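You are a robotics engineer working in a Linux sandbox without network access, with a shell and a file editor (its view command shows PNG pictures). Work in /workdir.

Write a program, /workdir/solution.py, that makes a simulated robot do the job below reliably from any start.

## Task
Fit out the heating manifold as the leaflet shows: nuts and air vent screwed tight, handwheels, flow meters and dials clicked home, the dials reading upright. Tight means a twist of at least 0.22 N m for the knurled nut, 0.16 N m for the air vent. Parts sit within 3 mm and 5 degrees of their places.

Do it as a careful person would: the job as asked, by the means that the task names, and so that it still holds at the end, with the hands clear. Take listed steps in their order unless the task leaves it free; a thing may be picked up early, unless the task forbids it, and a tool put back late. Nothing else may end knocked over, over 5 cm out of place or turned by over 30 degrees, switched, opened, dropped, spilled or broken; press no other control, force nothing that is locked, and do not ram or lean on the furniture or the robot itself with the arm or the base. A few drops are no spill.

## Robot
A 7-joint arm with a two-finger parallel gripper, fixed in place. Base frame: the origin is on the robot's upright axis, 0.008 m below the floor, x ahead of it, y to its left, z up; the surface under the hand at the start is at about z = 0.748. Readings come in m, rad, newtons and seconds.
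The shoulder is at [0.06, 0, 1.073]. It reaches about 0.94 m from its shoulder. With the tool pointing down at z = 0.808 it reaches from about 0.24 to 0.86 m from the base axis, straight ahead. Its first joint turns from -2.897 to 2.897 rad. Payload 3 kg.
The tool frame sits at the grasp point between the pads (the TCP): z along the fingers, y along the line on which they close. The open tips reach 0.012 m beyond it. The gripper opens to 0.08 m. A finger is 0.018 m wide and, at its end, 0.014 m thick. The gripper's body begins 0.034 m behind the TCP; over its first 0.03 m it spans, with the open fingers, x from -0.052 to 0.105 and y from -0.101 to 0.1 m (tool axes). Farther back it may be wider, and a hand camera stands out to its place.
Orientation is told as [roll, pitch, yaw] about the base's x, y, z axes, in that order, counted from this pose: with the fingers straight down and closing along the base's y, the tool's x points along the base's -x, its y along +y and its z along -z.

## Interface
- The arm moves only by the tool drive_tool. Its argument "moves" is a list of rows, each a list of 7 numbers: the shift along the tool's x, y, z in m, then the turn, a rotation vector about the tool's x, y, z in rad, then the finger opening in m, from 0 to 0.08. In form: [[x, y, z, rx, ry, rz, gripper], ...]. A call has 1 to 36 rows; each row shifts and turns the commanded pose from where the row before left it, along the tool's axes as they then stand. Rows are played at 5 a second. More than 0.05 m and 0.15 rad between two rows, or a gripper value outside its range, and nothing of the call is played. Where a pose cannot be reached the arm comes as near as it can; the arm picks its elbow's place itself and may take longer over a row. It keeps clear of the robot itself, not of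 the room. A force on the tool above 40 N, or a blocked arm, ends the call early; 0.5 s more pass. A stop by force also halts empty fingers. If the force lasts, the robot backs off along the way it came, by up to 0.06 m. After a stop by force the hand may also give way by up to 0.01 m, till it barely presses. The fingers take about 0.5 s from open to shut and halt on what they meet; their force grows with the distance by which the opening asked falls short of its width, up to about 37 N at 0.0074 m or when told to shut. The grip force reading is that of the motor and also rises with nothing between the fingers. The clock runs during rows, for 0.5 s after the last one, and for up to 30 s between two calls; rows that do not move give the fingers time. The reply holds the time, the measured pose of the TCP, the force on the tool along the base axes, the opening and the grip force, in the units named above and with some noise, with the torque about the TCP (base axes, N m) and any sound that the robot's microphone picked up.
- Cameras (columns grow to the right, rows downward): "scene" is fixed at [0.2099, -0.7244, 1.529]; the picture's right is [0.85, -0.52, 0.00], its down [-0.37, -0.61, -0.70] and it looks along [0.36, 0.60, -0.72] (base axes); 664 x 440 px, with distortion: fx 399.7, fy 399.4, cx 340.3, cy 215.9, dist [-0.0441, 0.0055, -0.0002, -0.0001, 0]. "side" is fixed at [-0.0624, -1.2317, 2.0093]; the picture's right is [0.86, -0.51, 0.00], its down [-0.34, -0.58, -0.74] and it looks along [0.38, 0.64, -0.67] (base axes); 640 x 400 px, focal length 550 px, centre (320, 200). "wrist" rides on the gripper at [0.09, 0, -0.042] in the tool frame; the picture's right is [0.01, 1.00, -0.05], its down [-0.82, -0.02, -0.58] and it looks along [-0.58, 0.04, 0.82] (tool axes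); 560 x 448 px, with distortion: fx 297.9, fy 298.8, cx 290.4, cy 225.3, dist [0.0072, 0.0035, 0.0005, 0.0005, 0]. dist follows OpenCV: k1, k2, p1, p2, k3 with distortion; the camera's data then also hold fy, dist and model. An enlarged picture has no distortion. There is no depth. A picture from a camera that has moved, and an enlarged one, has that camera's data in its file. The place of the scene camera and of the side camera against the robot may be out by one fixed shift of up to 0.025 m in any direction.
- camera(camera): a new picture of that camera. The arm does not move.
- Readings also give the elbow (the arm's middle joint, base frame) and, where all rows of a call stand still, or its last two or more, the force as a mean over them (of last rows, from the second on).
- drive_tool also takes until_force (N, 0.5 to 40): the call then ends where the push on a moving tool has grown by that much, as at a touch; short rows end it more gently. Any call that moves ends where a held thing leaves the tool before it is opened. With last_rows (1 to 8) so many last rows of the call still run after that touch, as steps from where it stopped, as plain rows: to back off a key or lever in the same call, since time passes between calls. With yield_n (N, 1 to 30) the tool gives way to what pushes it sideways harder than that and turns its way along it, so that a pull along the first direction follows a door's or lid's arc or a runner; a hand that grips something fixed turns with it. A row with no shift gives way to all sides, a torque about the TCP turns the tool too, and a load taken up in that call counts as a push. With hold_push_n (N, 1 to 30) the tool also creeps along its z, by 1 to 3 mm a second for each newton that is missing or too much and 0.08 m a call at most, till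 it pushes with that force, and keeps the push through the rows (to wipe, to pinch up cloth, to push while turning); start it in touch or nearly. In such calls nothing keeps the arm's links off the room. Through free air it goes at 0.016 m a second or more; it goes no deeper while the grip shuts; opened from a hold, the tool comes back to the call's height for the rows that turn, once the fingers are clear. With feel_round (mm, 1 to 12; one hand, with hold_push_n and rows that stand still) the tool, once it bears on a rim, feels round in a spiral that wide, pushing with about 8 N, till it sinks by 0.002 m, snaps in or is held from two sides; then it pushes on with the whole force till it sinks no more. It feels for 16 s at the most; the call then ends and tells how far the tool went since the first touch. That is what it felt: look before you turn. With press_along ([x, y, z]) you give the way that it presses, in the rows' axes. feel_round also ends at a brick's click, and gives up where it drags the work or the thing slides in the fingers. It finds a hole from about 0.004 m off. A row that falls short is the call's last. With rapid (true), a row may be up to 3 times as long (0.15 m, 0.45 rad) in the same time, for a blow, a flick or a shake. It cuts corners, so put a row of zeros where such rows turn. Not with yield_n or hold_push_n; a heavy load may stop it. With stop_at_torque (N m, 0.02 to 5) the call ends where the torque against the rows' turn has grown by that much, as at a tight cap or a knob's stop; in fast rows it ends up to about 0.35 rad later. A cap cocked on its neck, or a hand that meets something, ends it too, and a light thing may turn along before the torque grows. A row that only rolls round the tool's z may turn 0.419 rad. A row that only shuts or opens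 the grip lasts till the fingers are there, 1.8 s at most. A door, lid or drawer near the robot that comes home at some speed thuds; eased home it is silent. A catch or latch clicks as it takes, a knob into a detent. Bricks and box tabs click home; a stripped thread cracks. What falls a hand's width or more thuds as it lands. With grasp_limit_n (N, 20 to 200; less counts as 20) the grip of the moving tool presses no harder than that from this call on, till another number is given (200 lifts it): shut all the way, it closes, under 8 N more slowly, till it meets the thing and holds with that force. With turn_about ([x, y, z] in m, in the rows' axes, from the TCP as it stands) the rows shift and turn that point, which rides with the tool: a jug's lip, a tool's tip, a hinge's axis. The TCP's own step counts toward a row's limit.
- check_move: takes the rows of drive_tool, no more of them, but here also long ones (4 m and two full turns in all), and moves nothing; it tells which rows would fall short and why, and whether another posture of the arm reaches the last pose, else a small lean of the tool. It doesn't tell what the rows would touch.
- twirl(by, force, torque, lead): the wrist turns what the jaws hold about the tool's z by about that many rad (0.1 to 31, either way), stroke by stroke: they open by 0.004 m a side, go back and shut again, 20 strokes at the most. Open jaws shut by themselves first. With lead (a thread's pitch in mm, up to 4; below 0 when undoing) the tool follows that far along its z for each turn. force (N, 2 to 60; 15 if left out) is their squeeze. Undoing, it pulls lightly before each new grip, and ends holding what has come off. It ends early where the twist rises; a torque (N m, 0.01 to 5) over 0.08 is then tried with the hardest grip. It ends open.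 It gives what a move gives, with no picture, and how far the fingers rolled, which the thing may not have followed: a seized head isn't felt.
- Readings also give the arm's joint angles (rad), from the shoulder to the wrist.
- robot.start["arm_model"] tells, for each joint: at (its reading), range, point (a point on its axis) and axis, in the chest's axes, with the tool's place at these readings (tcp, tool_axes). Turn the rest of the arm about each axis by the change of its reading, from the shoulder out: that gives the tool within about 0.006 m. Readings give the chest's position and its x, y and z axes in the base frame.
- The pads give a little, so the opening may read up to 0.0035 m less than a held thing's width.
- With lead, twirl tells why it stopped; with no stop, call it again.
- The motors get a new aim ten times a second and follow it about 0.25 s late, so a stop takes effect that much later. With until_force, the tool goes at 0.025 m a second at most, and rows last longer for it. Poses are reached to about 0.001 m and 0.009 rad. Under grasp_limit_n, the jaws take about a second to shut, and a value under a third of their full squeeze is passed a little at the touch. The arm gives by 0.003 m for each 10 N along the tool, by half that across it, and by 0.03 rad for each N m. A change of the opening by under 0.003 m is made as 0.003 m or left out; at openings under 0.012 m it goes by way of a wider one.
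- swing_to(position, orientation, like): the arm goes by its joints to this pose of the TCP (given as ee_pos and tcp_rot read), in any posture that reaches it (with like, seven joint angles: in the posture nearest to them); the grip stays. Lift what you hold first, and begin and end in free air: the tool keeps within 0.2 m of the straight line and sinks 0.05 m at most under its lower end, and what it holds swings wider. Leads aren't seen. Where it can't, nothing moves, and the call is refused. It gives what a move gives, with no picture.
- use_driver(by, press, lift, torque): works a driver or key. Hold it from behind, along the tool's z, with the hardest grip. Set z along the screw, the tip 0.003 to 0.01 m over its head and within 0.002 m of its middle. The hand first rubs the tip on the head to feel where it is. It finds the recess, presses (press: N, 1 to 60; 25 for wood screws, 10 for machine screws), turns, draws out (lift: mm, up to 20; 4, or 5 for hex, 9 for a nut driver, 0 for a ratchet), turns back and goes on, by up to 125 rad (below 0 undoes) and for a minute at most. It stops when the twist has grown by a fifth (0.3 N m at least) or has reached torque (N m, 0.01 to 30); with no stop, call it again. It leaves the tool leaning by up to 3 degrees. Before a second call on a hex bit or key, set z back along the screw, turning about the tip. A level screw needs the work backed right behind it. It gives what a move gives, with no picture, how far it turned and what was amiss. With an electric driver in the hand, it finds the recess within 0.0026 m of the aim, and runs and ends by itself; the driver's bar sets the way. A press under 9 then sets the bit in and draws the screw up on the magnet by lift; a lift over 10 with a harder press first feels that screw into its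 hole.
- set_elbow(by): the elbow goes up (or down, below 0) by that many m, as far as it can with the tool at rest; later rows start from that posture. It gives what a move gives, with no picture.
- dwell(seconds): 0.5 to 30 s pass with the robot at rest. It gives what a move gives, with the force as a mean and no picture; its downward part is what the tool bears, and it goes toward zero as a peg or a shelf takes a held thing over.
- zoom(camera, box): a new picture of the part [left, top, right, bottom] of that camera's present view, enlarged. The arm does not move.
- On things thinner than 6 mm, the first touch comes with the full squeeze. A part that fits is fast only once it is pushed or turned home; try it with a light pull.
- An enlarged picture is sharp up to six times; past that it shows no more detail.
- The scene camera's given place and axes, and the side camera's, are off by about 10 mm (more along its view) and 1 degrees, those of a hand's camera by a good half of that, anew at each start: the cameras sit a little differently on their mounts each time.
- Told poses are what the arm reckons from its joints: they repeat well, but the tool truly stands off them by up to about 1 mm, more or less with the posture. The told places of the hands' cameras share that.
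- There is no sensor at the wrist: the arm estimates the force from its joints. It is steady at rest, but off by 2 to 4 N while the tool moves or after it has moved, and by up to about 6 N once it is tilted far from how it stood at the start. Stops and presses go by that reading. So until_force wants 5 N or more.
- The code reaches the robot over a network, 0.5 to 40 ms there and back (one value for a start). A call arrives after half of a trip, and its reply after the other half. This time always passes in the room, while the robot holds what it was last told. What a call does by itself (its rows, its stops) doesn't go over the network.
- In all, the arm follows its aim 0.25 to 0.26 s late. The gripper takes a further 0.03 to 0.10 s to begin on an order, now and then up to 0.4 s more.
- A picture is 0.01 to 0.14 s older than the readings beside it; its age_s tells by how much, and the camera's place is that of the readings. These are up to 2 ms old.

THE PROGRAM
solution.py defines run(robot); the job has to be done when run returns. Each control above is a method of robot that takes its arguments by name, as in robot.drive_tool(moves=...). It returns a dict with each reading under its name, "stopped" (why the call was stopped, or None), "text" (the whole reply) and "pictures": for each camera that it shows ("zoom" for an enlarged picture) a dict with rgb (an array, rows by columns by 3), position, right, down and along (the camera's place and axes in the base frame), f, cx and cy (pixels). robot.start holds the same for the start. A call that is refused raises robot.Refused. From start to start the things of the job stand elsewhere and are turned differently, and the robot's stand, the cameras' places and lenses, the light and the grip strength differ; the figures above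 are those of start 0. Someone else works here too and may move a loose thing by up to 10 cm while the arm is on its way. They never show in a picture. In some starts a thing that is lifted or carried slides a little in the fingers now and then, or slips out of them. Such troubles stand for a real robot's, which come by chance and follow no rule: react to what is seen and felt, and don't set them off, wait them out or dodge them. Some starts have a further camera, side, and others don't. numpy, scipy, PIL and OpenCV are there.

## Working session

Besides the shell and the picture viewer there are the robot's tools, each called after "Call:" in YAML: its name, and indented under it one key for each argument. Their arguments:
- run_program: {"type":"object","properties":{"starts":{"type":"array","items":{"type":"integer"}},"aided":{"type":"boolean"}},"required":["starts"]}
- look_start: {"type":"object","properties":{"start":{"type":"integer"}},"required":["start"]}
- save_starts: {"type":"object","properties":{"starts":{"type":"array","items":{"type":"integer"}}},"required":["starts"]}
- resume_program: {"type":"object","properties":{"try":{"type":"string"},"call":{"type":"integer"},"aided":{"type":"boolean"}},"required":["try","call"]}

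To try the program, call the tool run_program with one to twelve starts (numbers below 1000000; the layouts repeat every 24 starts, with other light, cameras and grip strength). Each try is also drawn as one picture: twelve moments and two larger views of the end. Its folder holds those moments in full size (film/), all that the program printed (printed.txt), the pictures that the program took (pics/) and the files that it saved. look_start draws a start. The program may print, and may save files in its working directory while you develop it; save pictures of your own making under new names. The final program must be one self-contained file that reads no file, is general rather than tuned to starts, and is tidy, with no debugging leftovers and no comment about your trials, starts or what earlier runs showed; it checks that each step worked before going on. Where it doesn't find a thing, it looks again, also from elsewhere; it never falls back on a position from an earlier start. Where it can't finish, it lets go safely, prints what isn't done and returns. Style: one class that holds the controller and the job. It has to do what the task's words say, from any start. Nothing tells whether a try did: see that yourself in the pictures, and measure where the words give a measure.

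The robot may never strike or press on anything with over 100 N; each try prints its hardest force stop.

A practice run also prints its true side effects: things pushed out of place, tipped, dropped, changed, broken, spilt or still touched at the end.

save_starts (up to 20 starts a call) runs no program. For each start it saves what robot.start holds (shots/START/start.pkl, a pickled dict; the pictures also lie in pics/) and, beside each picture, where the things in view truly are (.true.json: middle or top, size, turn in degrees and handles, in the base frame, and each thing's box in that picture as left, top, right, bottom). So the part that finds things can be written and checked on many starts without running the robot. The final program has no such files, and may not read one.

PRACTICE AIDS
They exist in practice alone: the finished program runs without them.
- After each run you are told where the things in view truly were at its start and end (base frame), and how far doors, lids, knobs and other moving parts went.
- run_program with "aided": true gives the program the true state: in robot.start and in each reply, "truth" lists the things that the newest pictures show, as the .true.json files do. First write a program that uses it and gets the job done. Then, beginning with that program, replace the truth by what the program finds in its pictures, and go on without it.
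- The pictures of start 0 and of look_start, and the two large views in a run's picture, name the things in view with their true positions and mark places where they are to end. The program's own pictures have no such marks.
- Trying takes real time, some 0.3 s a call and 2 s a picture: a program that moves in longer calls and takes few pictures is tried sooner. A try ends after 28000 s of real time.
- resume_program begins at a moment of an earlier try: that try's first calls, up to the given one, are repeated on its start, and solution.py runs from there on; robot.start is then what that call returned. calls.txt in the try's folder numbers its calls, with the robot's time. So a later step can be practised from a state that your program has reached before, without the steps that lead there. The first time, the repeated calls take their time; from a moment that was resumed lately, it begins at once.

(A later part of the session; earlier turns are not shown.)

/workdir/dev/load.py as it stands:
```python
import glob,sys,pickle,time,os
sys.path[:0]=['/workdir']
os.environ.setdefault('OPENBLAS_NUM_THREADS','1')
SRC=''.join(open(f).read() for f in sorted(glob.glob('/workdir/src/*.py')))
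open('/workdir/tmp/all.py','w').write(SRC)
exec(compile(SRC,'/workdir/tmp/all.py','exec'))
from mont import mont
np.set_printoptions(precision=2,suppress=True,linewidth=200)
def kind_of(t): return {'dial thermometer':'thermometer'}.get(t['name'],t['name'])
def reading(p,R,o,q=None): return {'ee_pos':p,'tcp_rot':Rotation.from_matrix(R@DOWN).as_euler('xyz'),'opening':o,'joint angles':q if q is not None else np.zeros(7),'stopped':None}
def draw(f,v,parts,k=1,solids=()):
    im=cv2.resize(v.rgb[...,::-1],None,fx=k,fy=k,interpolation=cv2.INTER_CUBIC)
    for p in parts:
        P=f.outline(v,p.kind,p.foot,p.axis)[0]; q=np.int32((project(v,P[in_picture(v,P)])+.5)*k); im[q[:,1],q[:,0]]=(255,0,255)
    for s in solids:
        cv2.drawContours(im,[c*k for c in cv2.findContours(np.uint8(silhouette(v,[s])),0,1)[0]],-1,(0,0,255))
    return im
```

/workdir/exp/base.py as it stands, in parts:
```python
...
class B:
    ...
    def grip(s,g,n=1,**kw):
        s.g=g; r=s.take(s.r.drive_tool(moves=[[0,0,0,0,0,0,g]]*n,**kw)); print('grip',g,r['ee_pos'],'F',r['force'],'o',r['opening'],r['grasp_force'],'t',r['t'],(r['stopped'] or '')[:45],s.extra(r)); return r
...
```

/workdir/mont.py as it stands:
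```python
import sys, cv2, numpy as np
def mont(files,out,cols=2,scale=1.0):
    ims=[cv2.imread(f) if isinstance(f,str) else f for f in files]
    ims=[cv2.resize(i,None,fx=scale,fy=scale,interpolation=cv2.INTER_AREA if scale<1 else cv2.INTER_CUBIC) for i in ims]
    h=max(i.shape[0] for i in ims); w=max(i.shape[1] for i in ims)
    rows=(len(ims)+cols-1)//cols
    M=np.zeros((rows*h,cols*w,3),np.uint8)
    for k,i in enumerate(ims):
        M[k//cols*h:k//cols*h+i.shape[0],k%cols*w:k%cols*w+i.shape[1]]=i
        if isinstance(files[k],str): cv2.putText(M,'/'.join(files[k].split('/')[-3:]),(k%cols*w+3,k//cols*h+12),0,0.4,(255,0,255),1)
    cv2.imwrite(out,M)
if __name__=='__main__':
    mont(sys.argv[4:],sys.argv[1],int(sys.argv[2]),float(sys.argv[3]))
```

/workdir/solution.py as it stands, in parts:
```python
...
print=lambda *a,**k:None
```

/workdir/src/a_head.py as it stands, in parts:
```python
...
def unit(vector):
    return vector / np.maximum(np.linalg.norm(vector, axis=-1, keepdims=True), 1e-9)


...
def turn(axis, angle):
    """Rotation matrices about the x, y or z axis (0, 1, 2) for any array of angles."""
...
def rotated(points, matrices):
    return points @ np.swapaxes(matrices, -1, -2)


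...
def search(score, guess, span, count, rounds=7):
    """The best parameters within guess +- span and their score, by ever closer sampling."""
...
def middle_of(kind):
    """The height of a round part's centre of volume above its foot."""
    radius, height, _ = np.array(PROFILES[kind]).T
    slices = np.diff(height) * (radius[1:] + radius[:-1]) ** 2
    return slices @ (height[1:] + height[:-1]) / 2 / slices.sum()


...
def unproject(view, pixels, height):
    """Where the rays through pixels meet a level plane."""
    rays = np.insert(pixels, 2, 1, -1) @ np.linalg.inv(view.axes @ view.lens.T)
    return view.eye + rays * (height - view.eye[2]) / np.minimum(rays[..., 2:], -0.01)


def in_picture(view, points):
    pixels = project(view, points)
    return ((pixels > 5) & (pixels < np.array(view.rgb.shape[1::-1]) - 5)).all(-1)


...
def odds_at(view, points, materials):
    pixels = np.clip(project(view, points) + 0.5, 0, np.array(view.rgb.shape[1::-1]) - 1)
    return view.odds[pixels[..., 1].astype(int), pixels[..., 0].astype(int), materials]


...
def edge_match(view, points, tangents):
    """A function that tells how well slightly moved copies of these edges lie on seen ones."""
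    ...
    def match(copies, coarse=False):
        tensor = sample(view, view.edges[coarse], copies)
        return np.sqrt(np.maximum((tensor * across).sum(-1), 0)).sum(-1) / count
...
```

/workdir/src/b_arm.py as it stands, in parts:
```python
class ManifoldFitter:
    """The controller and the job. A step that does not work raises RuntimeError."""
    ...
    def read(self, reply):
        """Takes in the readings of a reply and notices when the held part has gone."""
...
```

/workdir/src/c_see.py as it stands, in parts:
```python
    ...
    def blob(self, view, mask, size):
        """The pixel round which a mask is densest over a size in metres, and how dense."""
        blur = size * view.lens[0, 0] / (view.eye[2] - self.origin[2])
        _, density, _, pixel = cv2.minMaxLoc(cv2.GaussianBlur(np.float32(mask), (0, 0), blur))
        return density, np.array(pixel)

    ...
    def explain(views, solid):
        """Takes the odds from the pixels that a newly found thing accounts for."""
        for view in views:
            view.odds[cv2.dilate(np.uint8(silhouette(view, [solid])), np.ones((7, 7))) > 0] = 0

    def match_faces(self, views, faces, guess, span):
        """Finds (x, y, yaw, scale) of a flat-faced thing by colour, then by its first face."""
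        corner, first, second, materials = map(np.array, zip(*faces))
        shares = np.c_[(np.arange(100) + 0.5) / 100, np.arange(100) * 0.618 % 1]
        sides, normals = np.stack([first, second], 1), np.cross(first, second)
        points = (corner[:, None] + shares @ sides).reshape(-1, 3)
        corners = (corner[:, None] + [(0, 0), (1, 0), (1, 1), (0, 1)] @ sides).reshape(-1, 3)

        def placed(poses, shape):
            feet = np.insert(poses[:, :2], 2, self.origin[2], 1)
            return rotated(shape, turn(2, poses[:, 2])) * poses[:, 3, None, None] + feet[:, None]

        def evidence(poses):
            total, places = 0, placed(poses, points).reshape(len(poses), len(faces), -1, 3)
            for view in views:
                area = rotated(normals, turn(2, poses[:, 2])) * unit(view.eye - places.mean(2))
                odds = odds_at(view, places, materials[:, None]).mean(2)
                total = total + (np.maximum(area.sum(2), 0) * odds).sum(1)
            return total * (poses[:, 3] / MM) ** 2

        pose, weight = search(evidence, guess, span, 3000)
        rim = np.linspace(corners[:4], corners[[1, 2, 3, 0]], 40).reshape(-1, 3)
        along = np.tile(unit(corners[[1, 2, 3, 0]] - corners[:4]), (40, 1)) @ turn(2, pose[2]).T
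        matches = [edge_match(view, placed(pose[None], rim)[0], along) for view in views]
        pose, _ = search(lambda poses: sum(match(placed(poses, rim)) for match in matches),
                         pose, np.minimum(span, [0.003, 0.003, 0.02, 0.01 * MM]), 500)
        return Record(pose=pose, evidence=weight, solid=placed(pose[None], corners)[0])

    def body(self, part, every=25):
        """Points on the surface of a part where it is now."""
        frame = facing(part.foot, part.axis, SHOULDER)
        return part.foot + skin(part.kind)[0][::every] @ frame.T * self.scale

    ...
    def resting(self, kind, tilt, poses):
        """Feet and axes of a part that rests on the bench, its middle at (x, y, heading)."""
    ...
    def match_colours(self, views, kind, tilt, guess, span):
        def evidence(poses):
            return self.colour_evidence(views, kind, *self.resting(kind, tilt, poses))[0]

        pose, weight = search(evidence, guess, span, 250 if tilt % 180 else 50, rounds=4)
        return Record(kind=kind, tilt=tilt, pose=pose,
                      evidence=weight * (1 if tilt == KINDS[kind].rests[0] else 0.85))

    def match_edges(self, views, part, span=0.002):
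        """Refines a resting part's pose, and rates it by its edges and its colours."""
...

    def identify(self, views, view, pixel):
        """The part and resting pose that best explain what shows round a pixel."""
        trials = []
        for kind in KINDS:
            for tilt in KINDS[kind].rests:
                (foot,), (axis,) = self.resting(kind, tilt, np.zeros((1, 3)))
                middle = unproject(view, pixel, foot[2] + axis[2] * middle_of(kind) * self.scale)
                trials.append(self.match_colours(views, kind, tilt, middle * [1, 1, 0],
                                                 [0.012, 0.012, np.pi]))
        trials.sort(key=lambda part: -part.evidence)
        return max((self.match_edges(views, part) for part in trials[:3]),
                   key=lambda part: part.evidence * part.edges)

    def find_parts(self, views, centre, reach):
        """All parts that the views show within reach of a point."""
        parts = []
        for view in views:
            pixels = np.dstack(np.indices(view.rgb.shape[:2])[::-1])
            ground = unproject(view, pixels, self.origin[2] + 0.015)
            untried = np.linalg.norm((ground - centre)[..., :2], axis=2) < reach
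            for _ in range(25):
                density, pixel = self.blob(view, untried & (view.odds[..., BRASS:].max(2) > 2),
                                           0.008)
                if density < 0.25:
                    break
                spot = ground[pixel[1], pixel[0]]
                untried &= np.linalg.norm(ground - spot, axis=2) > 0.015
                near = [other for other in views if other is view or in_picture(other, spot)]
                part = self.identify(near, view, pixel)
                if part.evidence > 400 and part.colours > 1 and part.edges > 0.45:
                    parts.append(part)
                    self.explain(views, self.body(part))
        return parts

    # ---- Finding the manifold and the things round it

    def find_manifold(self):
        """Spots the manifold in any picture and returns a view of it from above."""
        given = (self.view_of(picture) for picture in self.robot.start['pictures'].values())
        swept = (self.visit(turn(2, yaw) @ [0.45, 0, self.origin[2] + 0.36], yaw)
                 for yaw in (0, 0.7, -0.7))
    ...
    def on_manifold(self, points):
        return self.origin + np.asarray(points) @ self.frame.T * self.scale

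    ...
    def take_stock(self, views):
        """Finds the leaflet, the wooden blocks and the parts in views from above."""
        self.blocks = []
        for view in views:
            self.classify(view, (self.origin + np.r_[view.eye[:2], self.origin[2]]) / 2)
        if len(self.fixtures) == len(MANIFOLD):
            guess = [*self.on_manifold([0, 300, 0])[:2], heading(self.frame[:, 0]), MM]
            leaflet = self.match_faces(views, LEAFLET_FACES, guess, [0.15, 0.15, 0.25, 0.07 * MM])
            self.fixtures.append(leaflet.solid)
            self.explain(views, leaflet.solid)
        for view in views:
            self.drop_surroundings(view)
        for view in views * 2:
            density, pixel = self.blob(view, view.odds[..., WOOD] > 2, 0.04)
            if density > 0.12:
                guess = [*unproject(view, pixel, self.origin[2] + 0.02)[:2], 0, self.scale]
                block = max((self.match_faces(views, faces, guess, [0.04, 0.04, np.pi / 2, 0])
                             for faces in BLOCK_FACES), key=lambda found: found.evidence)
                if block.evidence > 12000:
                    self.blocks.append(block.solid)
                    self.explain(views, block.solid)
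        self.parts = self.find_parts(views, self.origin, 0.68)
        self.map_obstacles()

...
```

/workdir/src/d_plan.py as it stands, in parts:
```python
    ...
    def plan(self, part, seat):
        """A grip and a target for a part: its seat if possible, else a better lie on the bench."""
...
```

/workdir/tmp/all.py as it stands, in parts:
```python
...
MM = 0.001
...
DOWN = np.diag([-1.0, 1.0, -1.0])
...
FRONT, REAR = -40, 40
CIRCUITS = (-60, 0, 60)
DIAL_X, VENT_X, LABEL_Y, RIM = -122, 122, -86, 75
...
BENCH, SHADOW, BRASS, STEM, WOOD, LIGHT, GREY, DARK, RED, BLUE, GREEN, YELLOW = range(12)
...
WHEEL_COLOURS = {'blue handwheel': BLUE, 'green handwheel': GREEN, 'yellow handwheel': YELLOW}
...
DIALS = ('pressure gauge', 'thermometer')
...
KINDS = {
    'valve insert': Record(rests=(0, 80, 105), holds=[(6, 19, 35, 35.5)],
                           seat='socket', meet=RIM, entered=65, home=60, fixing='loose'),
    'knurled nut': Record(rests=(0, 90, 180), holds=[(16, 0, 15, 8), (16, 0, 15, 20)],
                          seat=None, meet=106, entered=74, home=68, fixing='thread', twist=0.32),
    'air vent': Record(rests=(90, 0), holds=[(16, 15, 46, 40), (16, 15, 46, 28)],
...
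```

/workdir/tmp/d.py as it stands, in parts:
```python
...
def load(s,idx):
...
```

View /workdir/tmp/a.png

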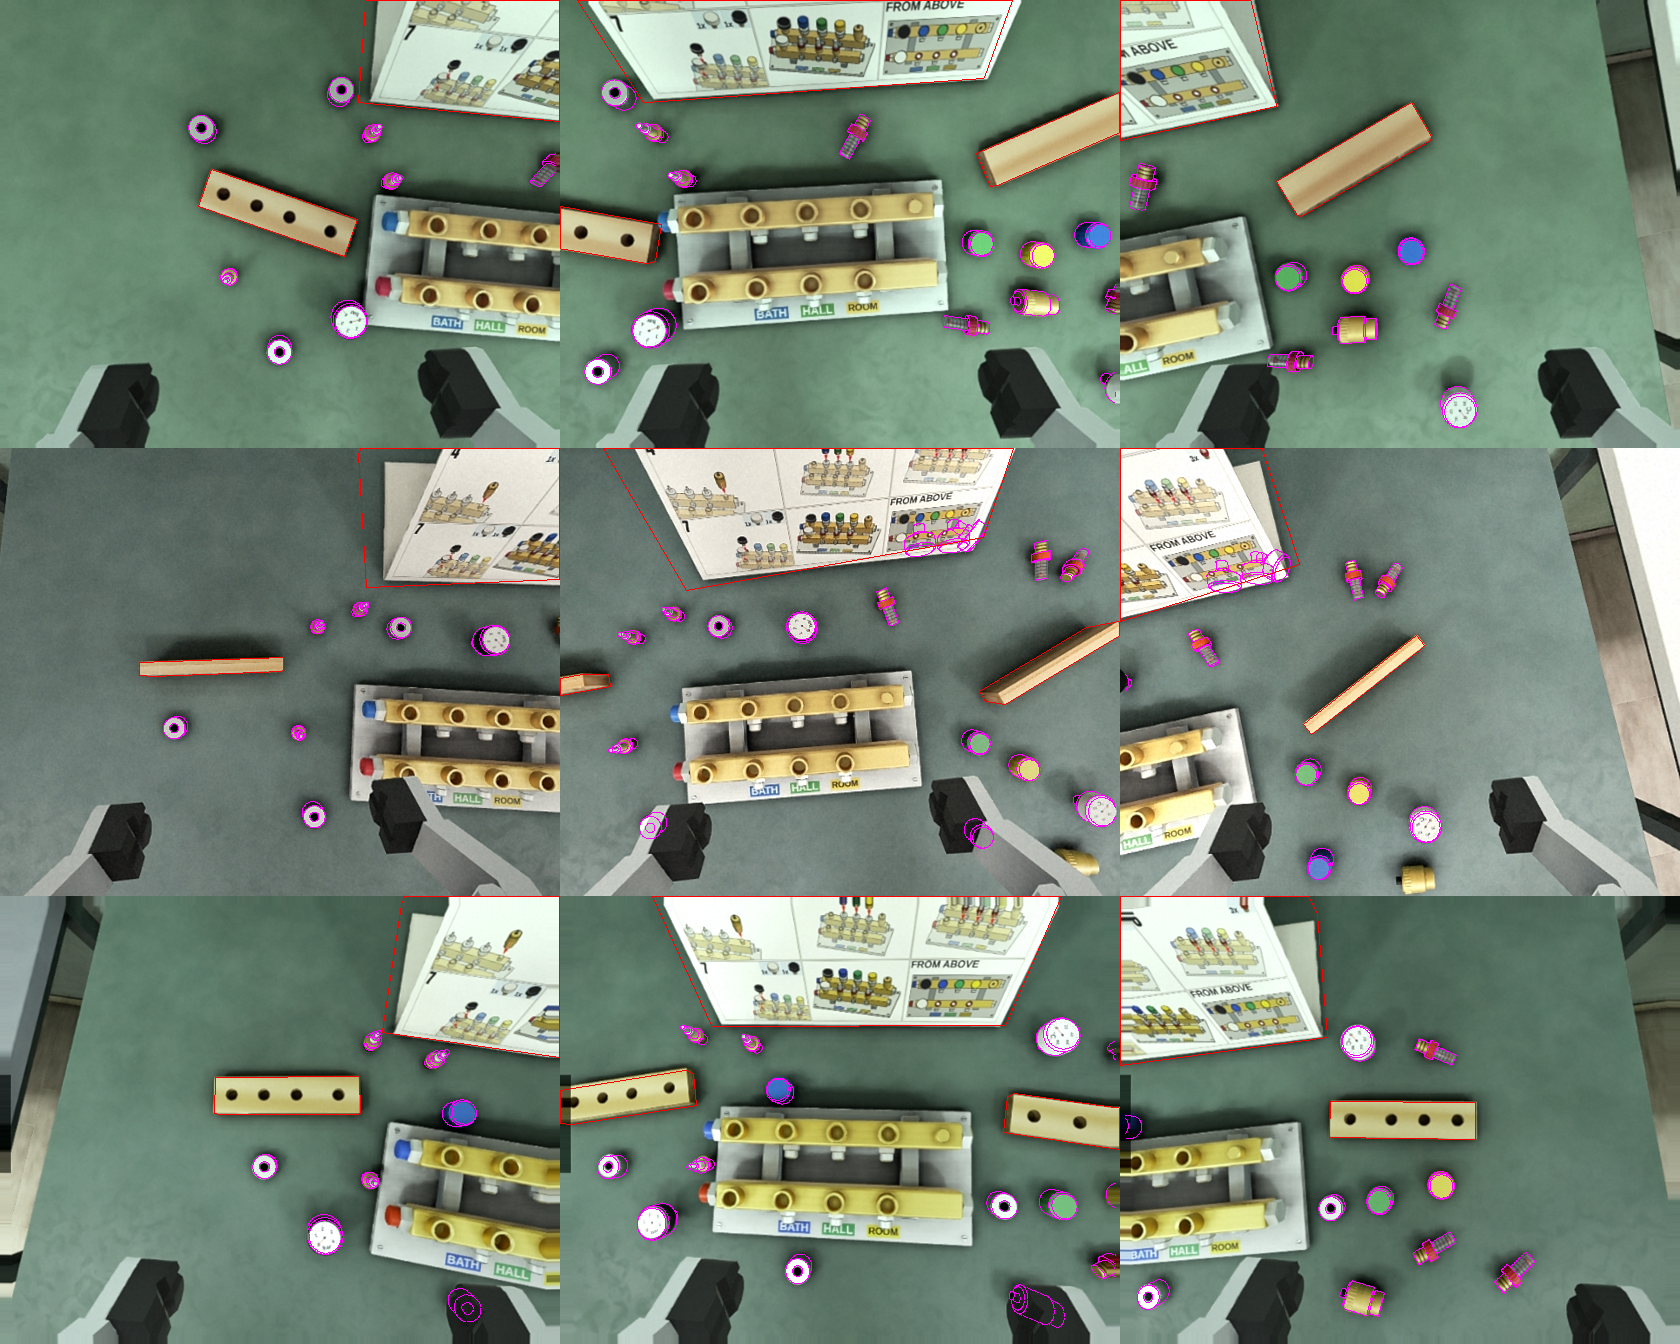

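```bash
cd /workdir && python - <<'EOF'
import re
p='src/c_see.py'; s=open(p).read()
old=s[s.index("    def match_faces("):s.index("    def body(")]
new='''    def match_faces(self, views, faces, guess, span):
        """Finds (x, y, yaw, scale) of a flat-faced thing by colour, then by its first face."""
        corner, first, second, materials = map(np.array, zip(*faces))
        shares = (0.5 + np.arange(800)[:, None] * [0.7548777, 0.5698403]) % 1
        sides, normals = np.stack([first, second], 1), np.cross(first, second)
        points = corner[:, None] + shares @ sides
        corners = (corner[:, None] + [(0, 0), (1, 0), (1, 1), (0, 1)] @ sides).reshape(-1, 3)

        def placed(poses, shape):
            feet = np.insert(poses[:, :2], 2, self.origin[2], 1)
            return rotated(shape, turn(2, poses[:, 2])) * poses[:, 3, None, None] + feet[:, None]

        def evidence(poses, count=None):
            places = placed(poses, points[:, :count].reshape(-1, 3))
            total, places = 0, places.reshape(len(poses), len(faces), -1, 3)
            for view in views:
                area = rotated(normals, turn(2, poses[:, 2])) * unit(view.eye - places.mean(2))
                odds = odds_at(view, places, materials[:, None]).mean(2)
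                total = total + (np.maximum(area.sum(2), 0) * odds).sum(1)
            return total * (poses[:, 3] / MM) ** 2

        pose, _ = search(lambda poses: evidence(poses, 100), guess, span, 3000, rounds=5)
        pose, weight = search(evidence, pose, np.minimum(span, [0.02, 0.02, 0.08, 0.08 * MM]), 300)
        rim = np.linspace(corners[:4], corners[[1, 2, 3, 0]], 40).reshape(-1, 3)
        along = np.tile(unit(corners[[1, 2, 3, 0]] - corners[:4]), (40, 1)) @ turn(2, pose[2]).T
        matches = [edge_match(view, placed(pose[None], rim)[0], along) for view in views]
        pose, _ = search(lambda poses: sum(match(placed(poses, rim)) for match in matches),
                         pose, np.minimum(span, [0.003, 0.003, 0.02, 0.015 * MM]), 500)
        return Record(pose=pose, evidence=weight, solid=placed(pose[None], corners)[0])

'''
s=s.replace(old,new)
old=s[s.index("    def identify("):s.index("    # ---- Finding the manifold")]
new='''    def identify(self, views, view, pixel):
        """The part and resting pose that best explain what shows round a pixel."""
        trials = []
        for kind in KINDS:
            for tilt in KINDS[kind].rests:
                (foot,), (axis,) = self.resting(kind, tilt, np.zeros((1, 3)))
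                x, y, _ = unproject(view, pixel, foot[2] + axis[2] * middle_of(kind) * self.scale)
                trials += [self.match_colours(views, kind, tilt, [x, y, yaw], [0.012, 0.012, 1.5])
                           for yaw in ((0, np.pi) if tilt % 180 else (0,))]
        trials.sort(key=lambda part: -part.evidence)
        return max((self.match_edges(views, part) for part in trials[:4]),
                   key=lambda part: part.evidence * part.edges)

    def credible(self, part):
        """Whether a match is good enough, and clear of the things that are known to be there."""
        depths = (cv2.pointPolygonTest(cv2.convexHull(np.float32(solid[:, :2])),
                                       part.pose[:2].tolist(), True)
                  for solid in self.fixtures + self.blocks)
        return part.evidence > 400 and part.colours > 1.5 and part.edges > 0.5 and max(depths) < 0

    def find_parts(self, views, centre, reach):
        """All parts that the views show within reach of a point."""
        parts = []
        for view in views:
            pixels = np.dstack(np.indices(view.rgb.shape[:2])[::-1])
            ground = unproject(view, pixels, self.origin[2] + 0.015)
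            untried = np.linalg.norm((ground - centre)[..., :2], axis=2) < reach
            for _ in range(25):
                density, pixel = self.blob(view, untried & (view.odds[..., BRASS:].max(2) > 2),
                                           0.008)
                if density < 0.25:
                    break
                spot = ground[pixel[1], pixel[0]]
                untried &= np.linalg.norm(ground - spot, axis=2) > 0.015
                near = [other for other in views if other is view or in_picture(other, spot)]
                part = self.identify(near, view, pixel)
                if self.credible(part):
                    parts.append(part)
                    self.explain(views, self.body(part))
        return parts

'''
s=s.replace(old,new)
s=s.replace("pose, weight = search(evidence, guess, span, 250 if tilt % 180 else 50, rounds=4)","pose, weight = search(evidence, guess, span, 150 if tilt % 180 else 50, rounds=4)")
open(p,'w').write(s)
EOF
(python dev/t_survey.py 0 1 2 27 4 5 > tmp/o1.txt 2>&1 &) ; python dev/t_survey.py 6 31 8 9 10 11 > tmp/o2.txt 2>&1; sleep 8; cat tmp/o1.txt tmp/o2.txt
```

```text
0 [109, 150, 821, -20, -3, 42, 16, 42, 22, -20, -3, -20, -3] ['b', 'g', 'y'] 1.003 rms 0.29 2 ['valve 0.4', 'leafl 8.3', 'meter 1.0'] [1704.79    2.46    0.85] 3+14s
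1 [79, 129, 1282, -9, -4, 14, 19, 9, 18, -9, -4, -6, -2] ['b', 'g', 'y'] 0.936 rms 0.24 2 ['green handwheel 2.1 as green handwheel 0', 'yellow handwheel 2.3 as yellow handwheel 0', 'flow meter 3.5 as flow meter 99', 'flow meter 2.2 as flow meter 99', 'pressure gauge 2.3 as pressure gauge 0', 'air vent 80.4 as thermometer 0', 'leafl 13.1', 'valve 1.5', 'meter 1.5'] [2989.22    3.25    0.78] 3+14s
2 [112, 160, 1322, 58, 26, 56, 23, -1, 0] ['b', 'g', 'y'] 1.053 rms 0.23 2 ['valve insert 2.4 as valve insert 0', 'knurled nut 2.0 as knurled nut 0', 'pressure gauge 2.0 as pressure gauge 0', 'dial thermometer 2.1 as thermometer 0', 'leafl 17.0', 'valve 1.2', 'meter 0.5'] [3385.32    2.57    0.72] 3+10s
27 [79, 134, 1419, 37, 15, 37, 18, -3, -3] ['b', 'g', 'y'] 1.032 rms 0.25 2 ['valve insert 2.4 as valve insert 0', 'knurled nut 2.1 as knurled nut 0', 'flow meter 2.1 as flow meter 99', 'leafl 10.8', 'valve 1.3', 'meter 0.5'] [1676.84    3.14    0.88] 3+10s
4 [72, 139, 1070, 43, 17, 43, 20, -10, -4, -8, -1] ['b', 'g', 'y'] 0.968 rms 0.26 2 ['leafl 9.5', 'valve 1.0', 'meter 1.0'] [3383.1     3.01    0.85] 3+13s
5 [104, 136, 813, 99, 50, 54, 22, -27, -11] ['b', 'g', 'y'] 1.031 rms 0.28 2 ['flow meter 2.1 as flow meter 99', 'air vent 2.7 as air vent 90', 'leafl 16.1', 'valve 2.1', 'meter 1.0'] [1836.4     2.66    0.69] 3+10s
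6 [115, 148, 1525, 46, 19, 11, 18, -11, 0] ['b', 'g', 'y'] 0.966 rms 0.28 2 ['blue handwheel 131.7 as valve insert 0', 'dial thermometer 11.3 as thermometer 90', 'leafl 15.9', 'valve 0.3', 'meter 0.7', 'EXTRA thermometer 90 2019 5.0 0.70'] [2875.76    3.03    0.83] 3+10s
31 [93, 126, 1415, 90, 43, 47, 17, -23, -6, -23, -6] ['b', 'g', 'y'] 0.984 rms 0.22 2 ['leafl 16.0', 'valve 1.0', 'meter 0.7'] [1545.66    2.69    0.76] 3+12s
8 [74, 122, 976, 40, 16, 39, 16] ['b', 'g', 'y'] 0.935 rms 0.21 2 ['valve insert 7.0 as valve insert 0', 'air vent 6.2 as air vent 90', 'leafl 1.7', 'valve 0.9', 'meter 0.8', 'EXTRA pressure gauge 90 1609 2.9 0.68'] [3120.      3.03    1.04] 3+8s
9 [97, 112, 1147, 81, 45, 41, 17, -18, -5, -18, -5] ['b', 'g', 'y'] 0.926 rms 0.22 2 ['knurled nut 129.3 as valve insert 0', 'dial thermometer 72.4 as green handwheel 0', 'leafl 7.2', 'valve 0.4', 'meter 0.4'] [1452.95    3.18    0.83] 3+11s
10 [79, 146, 1162, 95, 44, 50, 19, -9, -2, -4, 0, -4, 0, -9, -2] ['b', 'g', 'y'] 0.993 rms 0.25 2 ['valve insert 94.8 as valve insert 0', 'valve 0.3', 'leafl 7.8', 'meter 0.8'] [1910.96    3.1     0.68] 3+15s
11 [92, 145, 1213, 89, 44, 45, 16, -13, -4, -15, -5, -13, -4] ['b', 'g', 'y'] 0.983 rms 0.30 2 ['leafl 7.6', 'valve 0.8', 'meter 1.4'] [1762.14    2.91    0.61] 3+14s
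```

```bash
cd /workdir && python -c "
import cv2,numpy as np
a=cv2.imread('tmp/s6.png')
cv2.imwrite('tmp/a.png',np.vstack([a[448*i:448*i+448] for i in (0,2,3,4)]))
"
```

```text
(no output)
```

View /workdir/tmp/a.png

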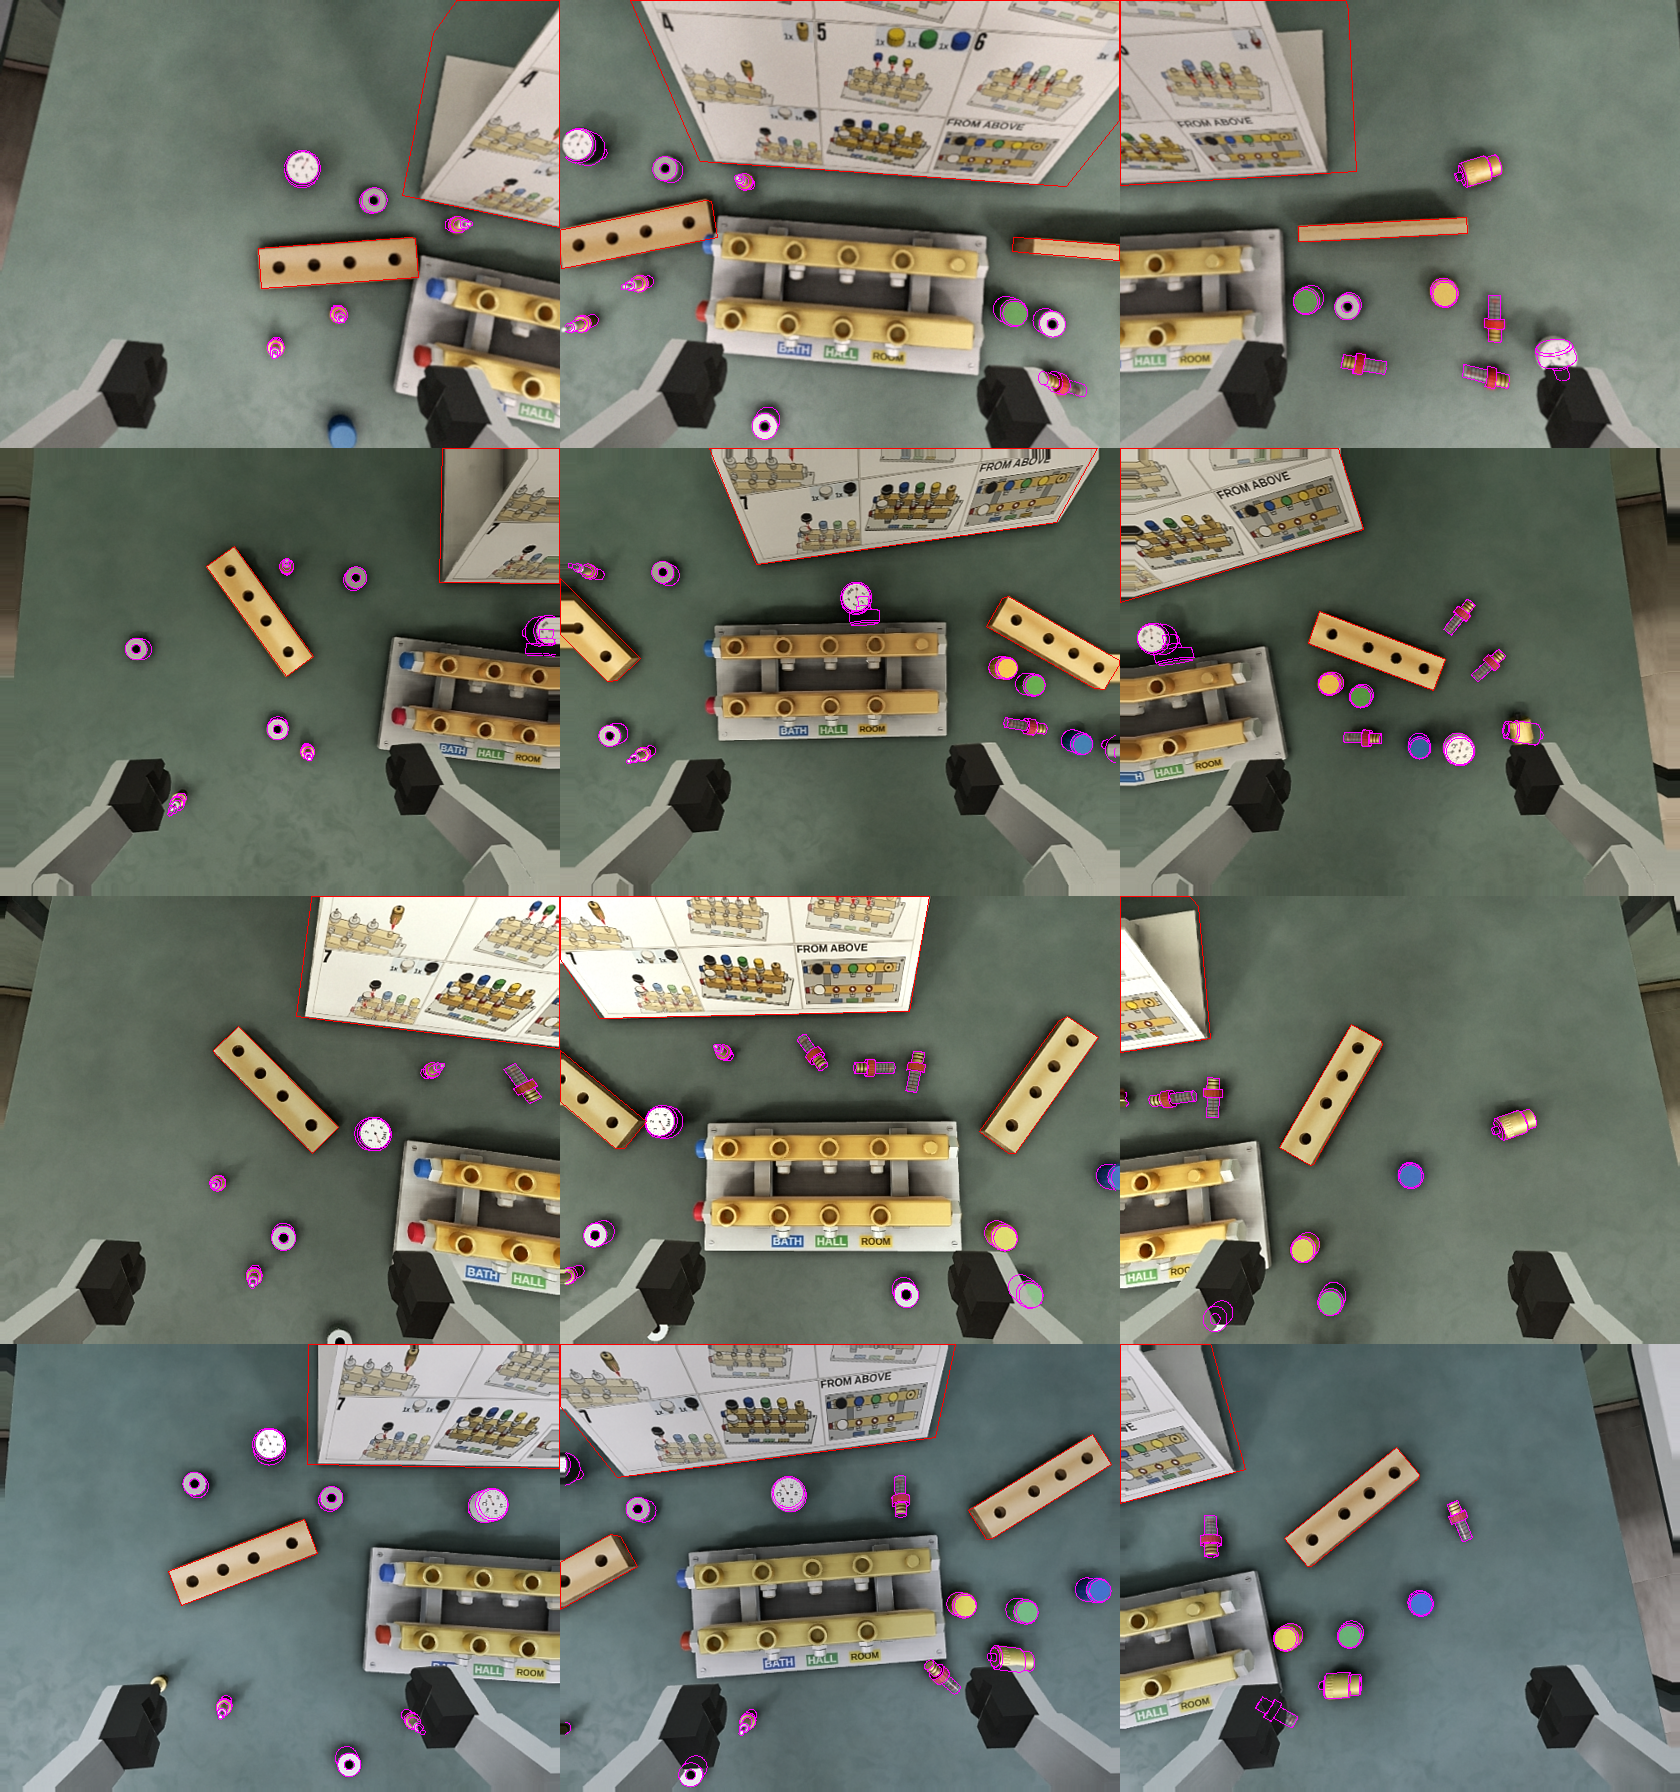

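```bash
cd /workdir && python - <<'EOF'
p='src/c_see.py'; s=open(p).read()
s=s.replace('''            for view in views:
                area = rotated(normals, turn(2, poses[:, 2])) * unit(view.eye - places.mean(2))
                odds = odds_at(view, places, materials[:, None]).mean(2)
                total = total + (np.maximum(area.sum(2), 0) * odds).sum(1)
''','''            outward = rotated(normals, turn(2, poses[:, 2]))[..., None]
            for view in views:
                area = np.maximum(unit(view.eye - places) @ outward, 0)[..., 0]
                total = total + (area * odds_at(view, places, materials[:, None])).mean(2).sum(1)
''')
old=s[s.index("    def credible("):s.index("    # ---- Finding the manifold")]
new='''    def credible(self, part):
        """Whether a match is good enough, and clear of the things that are known to be there."""
        own, *others = (cv2.convexHull(np.float32(solid[:, :2] / MM)) for solid in
                        [*map(self.body, [part] + self.parts), *self.fixtures, *self.blocks])
        overlap = sum(max(cv2.intersectConvexConvex(own, other)[0], 0) for other in others)
        return (part.evidence > 400 and part.colours > 1.5 and part.edges > 0.5
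                and overlap < 0.35 * cv2.contourArea(own))

    def find_parts(self, views, centre, reach):
        """Adds to the loose parts all others that the views show within reach of a point."""
        for view in views:
            pixels = np.dstack(np.indices(view.rgb.shape[:2])[::-1])
            ground = unproject(view, pixels, self.origin[2] + 0.015)
            untried = np.linalg.norm((ground - centre)[..., :2], axis=2) < reach
            for _ in range(25):
                density, pixel = self.blob(view, untried & (view.odds[..., BRASS:].max(2) > 2),
                                           0.007)
                if density < 0.25:
                    break
                spot = ground[pixel[1], pixel[0]]
                untried &= np.linalg.norm(ground - spot, axis=2) > 0.015
                near = [other for other in views if other is view or in_picture(other, spot)]
                part = self.identify(near, view, pixel)
                if self.credible(part):
                    self.parts.append(part)
                    self.explain(views, self.body(part))

'''
s=s.replace(old,new)
s=s.replace("        self.parts = self.find_parts(views, self.origin, 0.68)\n","        self.find_parts(views, self.origin, 0.68)\n")
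s=s.replace('''        self.blocks = []
        for view in views:
            self.classify''','''        self.blocks, self.parts = [], []
        for view in views:
            self.classify''')
open(p,'w').write(s)
EOF
(python dev/t_survey.py 0 1 2 27 4 5 > tmp/o1.txt 2>&1 &) ; python dev/t_survey.py 6 31 8 9 10 11 > tmp/o2.txt 2>&1; sleep 8; cat tmp/o1.txt tmp/o2.txt | cut -d']' -f3-
cat > dev/t_plan.py <<'EOF'
exec(open('/workdir/dev/load.py').read())
STEPS=[('valve insert',x,REAR) for x in CIRCUITS]+[('knurled nut',x,REAR) for x in CIRCUITS]+[('air vent',VENT_X,REAR)]+[(k,x,REAR) for k,x in zip(WHEEL_COLOURS,CIRCUITS)]+[('flow meter',x,FRONT) for x in CIRCUITS]+[(k,DIAL_X,y) for k,y in zip(DIALS,(REAR,FRONT))]
for s in map(int,sys.argv[1:]):
    f=ManifoldFitter(Record(start=reading([.5,0,1],DOWN,.08))); f.__dict__.update(pickle.load(open(f'tmp/world{s}.pkl','rb')))
    out=[];T=0
    for kind,x,y in STEPS:
        seat=f.on_manifold([x,y,KINDS[kind].home]); t0=time.time()
        P=[(f.plan(p,seat),p) for p in f.parts if p.kind==kind]; T=max(T,(time.time()-t0)/max(1,len(P)))
        if P:
            pl,p=min(P,key=lambda a:a[0].cost+10*(a[0].target.foot is None) if a[0] else 99)
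            w=np.int32((p.foot-f.origin)@f.frame/MM)[:2]
            if pl: out.append(f"{kind[:3]}{'' if pl.target.foot is not None else '>'+str(pl.target.tilt)} r{pl.grip.room} c{pl.cost:.1f} p{np.degrees(np.arccos(-pl.grip.axes[2,2])):.0f}"+(str(w) if pl.grip.room<3 else ''))
            else: out.append(f'{kind} NONE {w}')
            f.parts=[q for q in f.parts if q is not p]
        f.fitted.append(Record(kind=kind,foot=seat,axis=Z))
    print(s,'%.1fs'%T,' | '.join(out),flush=True)
EOF
(python dev/t_plan.py 0 1 2 3 4 5 > tmp/o1.txt 2>&1 &) ; timeout 400 python dev/t_plan.py 6 7 8 9 10 11 > tmp/o2.txt 2>&1; sleep 8; cat tmp/o1.txt tmp/o2.txt
```

```text
 1.003 rms 0.29 2 ['valve 0.4', 'leafl 9.8', 'meter 0.9'] [1704.56    2.48    0.85] 3+16s
 0.936 rms 0.24 2 ['green handwheel 2.2 as green handwheel 0', 'yellow handwheel 2.3 as yellow handwheel 0', 'flow meter 3.6 as flow meter 99', 'flow meter 2.2 as flow meter 99', 'pressure gauge 2.3 as pressure gauge 0', 'air vent 80.4 as thermometer 0', 'leafl 9.5', 'valve 1.6', 'meter 1.5'] [2975.62    3.24    0.78] 3+16s
 1.053 rms 0.24 2 ['valve insert 2.4 as valve insert 0', 'pressure gauge 2.0 as pressure gauge 0', 'dial thermometer 2.1 as thermometer 0', 'leafl 19.5', 'valve 1.1', 'meter 0.5'] [3385.49    2.58    0.72] 3+10s
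 1.032 rms 0.24 2 ['valve insert 2.4 as valve insert 0', 'knurled nut 2.1 as knurled nut 0', 'flow meter 2.1 as flow meter 99', 'leafl 12.0', 'valve 1.3', 'meter 0.4'] [1675.24    3.14    0.88] 3+11s
 0.968 rms 0.25 2 ['leafl 8.5', 'valve 1.0', 'meter 1.0'] [3378.88    3.01    0.85] 3+13s
 1.031 rms 0.28 2 ['flow meter 2.1 as flow meter 99', 'air vent 2.8 as air vent 90', 'leafl 15.1', 'valve 2.1', 'meter 1.1'] [1856.43    2.66    0.69] 3+11s
 0.966 rms 0.28 2 ['blue handwheel 131.7 as valve insert 0', 'dial thermometer 11.3 as pressure gauge 90', 'leafl 24.3', 'valve 0.1', 'meter 0.6', 'EXTRA pressure gauge 90 1964 4.8 0.71'] [2662.73    2.8     0.73] 3+11s
 0.984 rms 0.22 2 ['leafl 9.2', 'valve 1.1', 'meter 0.6'] [1544.39    2.68    0.76] 3+14s
 0.935 rms 0.21 2 ['valve insert 14.9 as air vent 90', 'air vent 6.2 as air vent 90', 'leafl 5.4', 'valve 0.9', 'meter 0.8', 'EXTRA air vent 90 833 3.2 0.59'] [3375.69    3.04    1.04] 3+9s
 0.926 rms 0.23 2 ['knurled nut 129.3 as valve insert 0', 'dial thermometer 72.4 as green handwheel 0', 'leafl 14.2', 'valve 0.4', 'meter 0.4'] [1451.21    3.18    0.83] 3+12s
 0.993 rms 0.25 2 ['valve insert 94.9 as valve insert 0', 'valve 0.3', 'leafl 6.9', 'meter 0.8'] [1911.39    3.11    0.68] 3+16s
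 0.983 rms 0.30 2 ['leafl 4.9', 'valve 0.8', 'meter 1.5'] [1761.96    2.92    0.61] 3+16s
0 1.8s val r3 c0.3 p0 | val r3 c0.3 p0 | val r2 c1.1 p0[-158   93] | knu r3 c1.6 p0 | knu r3 c2.5 p0 | knu>0 r3 c1.5 p30 | air>None r3 c0.7 p15 | blu r3 c0.0 p0 | gre r2 c1.0 p0[220 -12] | yel r3 c0.2 p0 | flo r3 c1.3 p20 | flo>None r3 c0.2 p0 | flo>None r1 c2.5 p15[ 77 159] | pre r2 c1.5 p0[-200  -88] | the r3 c0.3 p0
1 0.6s val r3 c0.6 p0 | val r3 c0.7 p0 | val r3 c0.9 p0 | knu r3 c0.8 p0 | knu r3 c0.8 p0 | knu r2 c1.6 p0[-105  154] | blu r3 c0.0 p0 | gre r2 c1.0 p0[245 -38] | yel r3 c0.2 p0 | flo r2 c4.8 p22[129 188] | flo r2 c5.6 p31[366 240] | flo>None r2 c2.5 p25[397 186] | pre r3 c1.5 p0 | the r3 c0.3 p0
2 0.6s val r2 c1.9 p0[-138  174] | val>0 r3 c0.5 p20 | val>0 r3 c0.6 p20 | knu r3 c1.6 p0 | knu r3 c1.6 p0 | knu r2 c2.4 p0[225 -48] | air>0 r2 c1.7 p30[ 287 -182] | blu>0 r1 c2.4 p10[-94 104] | gre r3 c0.2 p0 | yel r3 c0.2 p0 | flo r3 c1.3 p25 | flo r3 c1.6 p25 | flow meter NONE [375 175] | pre r3 c0.9 p0 | the>0 r3 c0.5 p25
3 1.0s val r3 c0.3 p0 | val r3 c1.0 p0 | val>0 r3 c0.6 p30 | knu r3 c1.6 p0 | knu r3 c1.6 p0 | knu>0 r2 c1.1 p10[-71 142] | air>0 r3 c0.6 p25 | blu r3 c0.0 p0 | gre r3 c0.2 p0 | yel>0 r3 c1.0 p25 | flo r3 c1.4 p20 | flo>None r3 c1.6 p30 | flo>None r1 c5.2 p10[ 66 136] | pre>0 r3 c0.7 p40 | the r2 c1.7 p0[ -16 -117]
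4 1.2s val r3 c0.1 p0 | val r2 c0.9 p0[-29 111] | val>0 r3 c1.6 p45 | knu r3 c0.8 p0 | knu r3 c0.8 p0 | knu>0 r2 c1.4 p15[-137  103] | air>None r3 c0.3 p0 | blu r3 c-0.0 p0 | gre r3 c0.2 p0 | yel r3 c0.2 p0 | flo r3 c1.5 p20 | flo>None r2 c1.5 p15[160 152] | flo>None r2 c2.7 p9[345 199] | pre>0 r3 c0.1 p5 | the r3 c0.3 p0
6 0.5s val r3 c0.1 p0 | val r3 c0.1 p0 | val r2 c1.4 p0[-137  117] | knu r3 c0.8 p0 | knu r2 c1.6 p0[253 -27] | knu>0 r2 c1.5 p20[-241  127] | air>None r1 c5.1 p22[448 139] | gre>0 r1 c2.0 p20[204 -16] | yel r3 c0.2 p0 | flo r3 c1.4 p35 | flo r3 c1.4 p40 | flo r3 c2.8 p20 | pre>0 r3 c1.6 p40
7 0.9s val r3 c0.1 p0 | val r3 c0.1 p0 | val r3 c0.5 p0 | knu r3 c1.6 p0 | knu r3 c1.8 p0 | knu r2 c2.5 p0[-158  175] | air>0 r3 c3.2 p29 | blu r3 c-0.0 p0 | gre r3 c0.2 p0 | yel r3 c0.2 p0 | flo r3 c1.4 p20 | flo>None r3 c0.0 p0 | flo>None r2 c1.8 p15[192 138] | pre r2 c1.7 p0[-83 170] | the r3 c2.4 p0
8 0.8s val r3 c0.1 p0 | val>0 r3 c0.3 p15 | knu r3 c0.8 p0 | knu r3 c1.1 p0 | knu>0 r3 c0.7 p20 | air>0 r3 c0.5 p25 | blu r2 c0.8 p0[ 355 -107] | gre r3 c0.2 p0 | yel r3 c0.2 p0 | flo r3 c1.6 p35 | flo r2 c2.4 p40[492   5] | flo r2 c2.9 p30[461  82] | pre>0 r1 c1.7 p5[ 35 101] | the r3 c0.3 p0
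9 1.3s val r3 c0.1 p0 | val r3 c0.1 p0 | val r3 c0.1 p0 | knu r3 c0.8 p0 | knu r3 c0.8 p0 | air>0 r3 c1.2 p50 | blu r3 c-0.0 p0 | gre r3 c0.2 p0 | yel r3 c0.2 p0 | flo>None r2 c1.2 p5[ -9 142] | flo>None r2 c1.5 p10[115 159] | flo>None r3 c1.1 p10 | pre r3 c0.5 p0
10 1.4s val r3 c0.1 p0 | val r3 c0.2 p0 | knu r3 c1.6 p0 | knu r3 c1.8 p0 | knu>0 r3 c0.8 p30 | air>None r3 c0.2 p0 | blu r3 c-0.0 p0 | gre r3 c0.2 p0 | yel>0 r3 c0.6 p25 | flo r3 c1.5 p20 | flo r3 c1.5 p40 | flo>None r2 c1.2 p5[123 105] | pre>0 r3 c0.5 p25 | the>0 r3 c0.2 p10
11 0.8s val r3 c0.1 p0 | val>0 r3 c0.5 p25 | val>0 r3 c1.4 p40 | knu r3 c1.6 p0 | knu r3 c1.6 p0 | knurled nut NONE [ -8 114] | air>0 r2 c1.8 p25[481  20] | blu r3 c0.0 p0 | gre>0 r3 c0.9 p20 | yel r3 c0.2 p0 | flo r3 c1.8 p20 | flo r2 c2.6 p20[310   0] | flo r2 c3.5 p22[ 261 -119] | pre r3 c0.8 p0 | the r3 c0.3 p0
```

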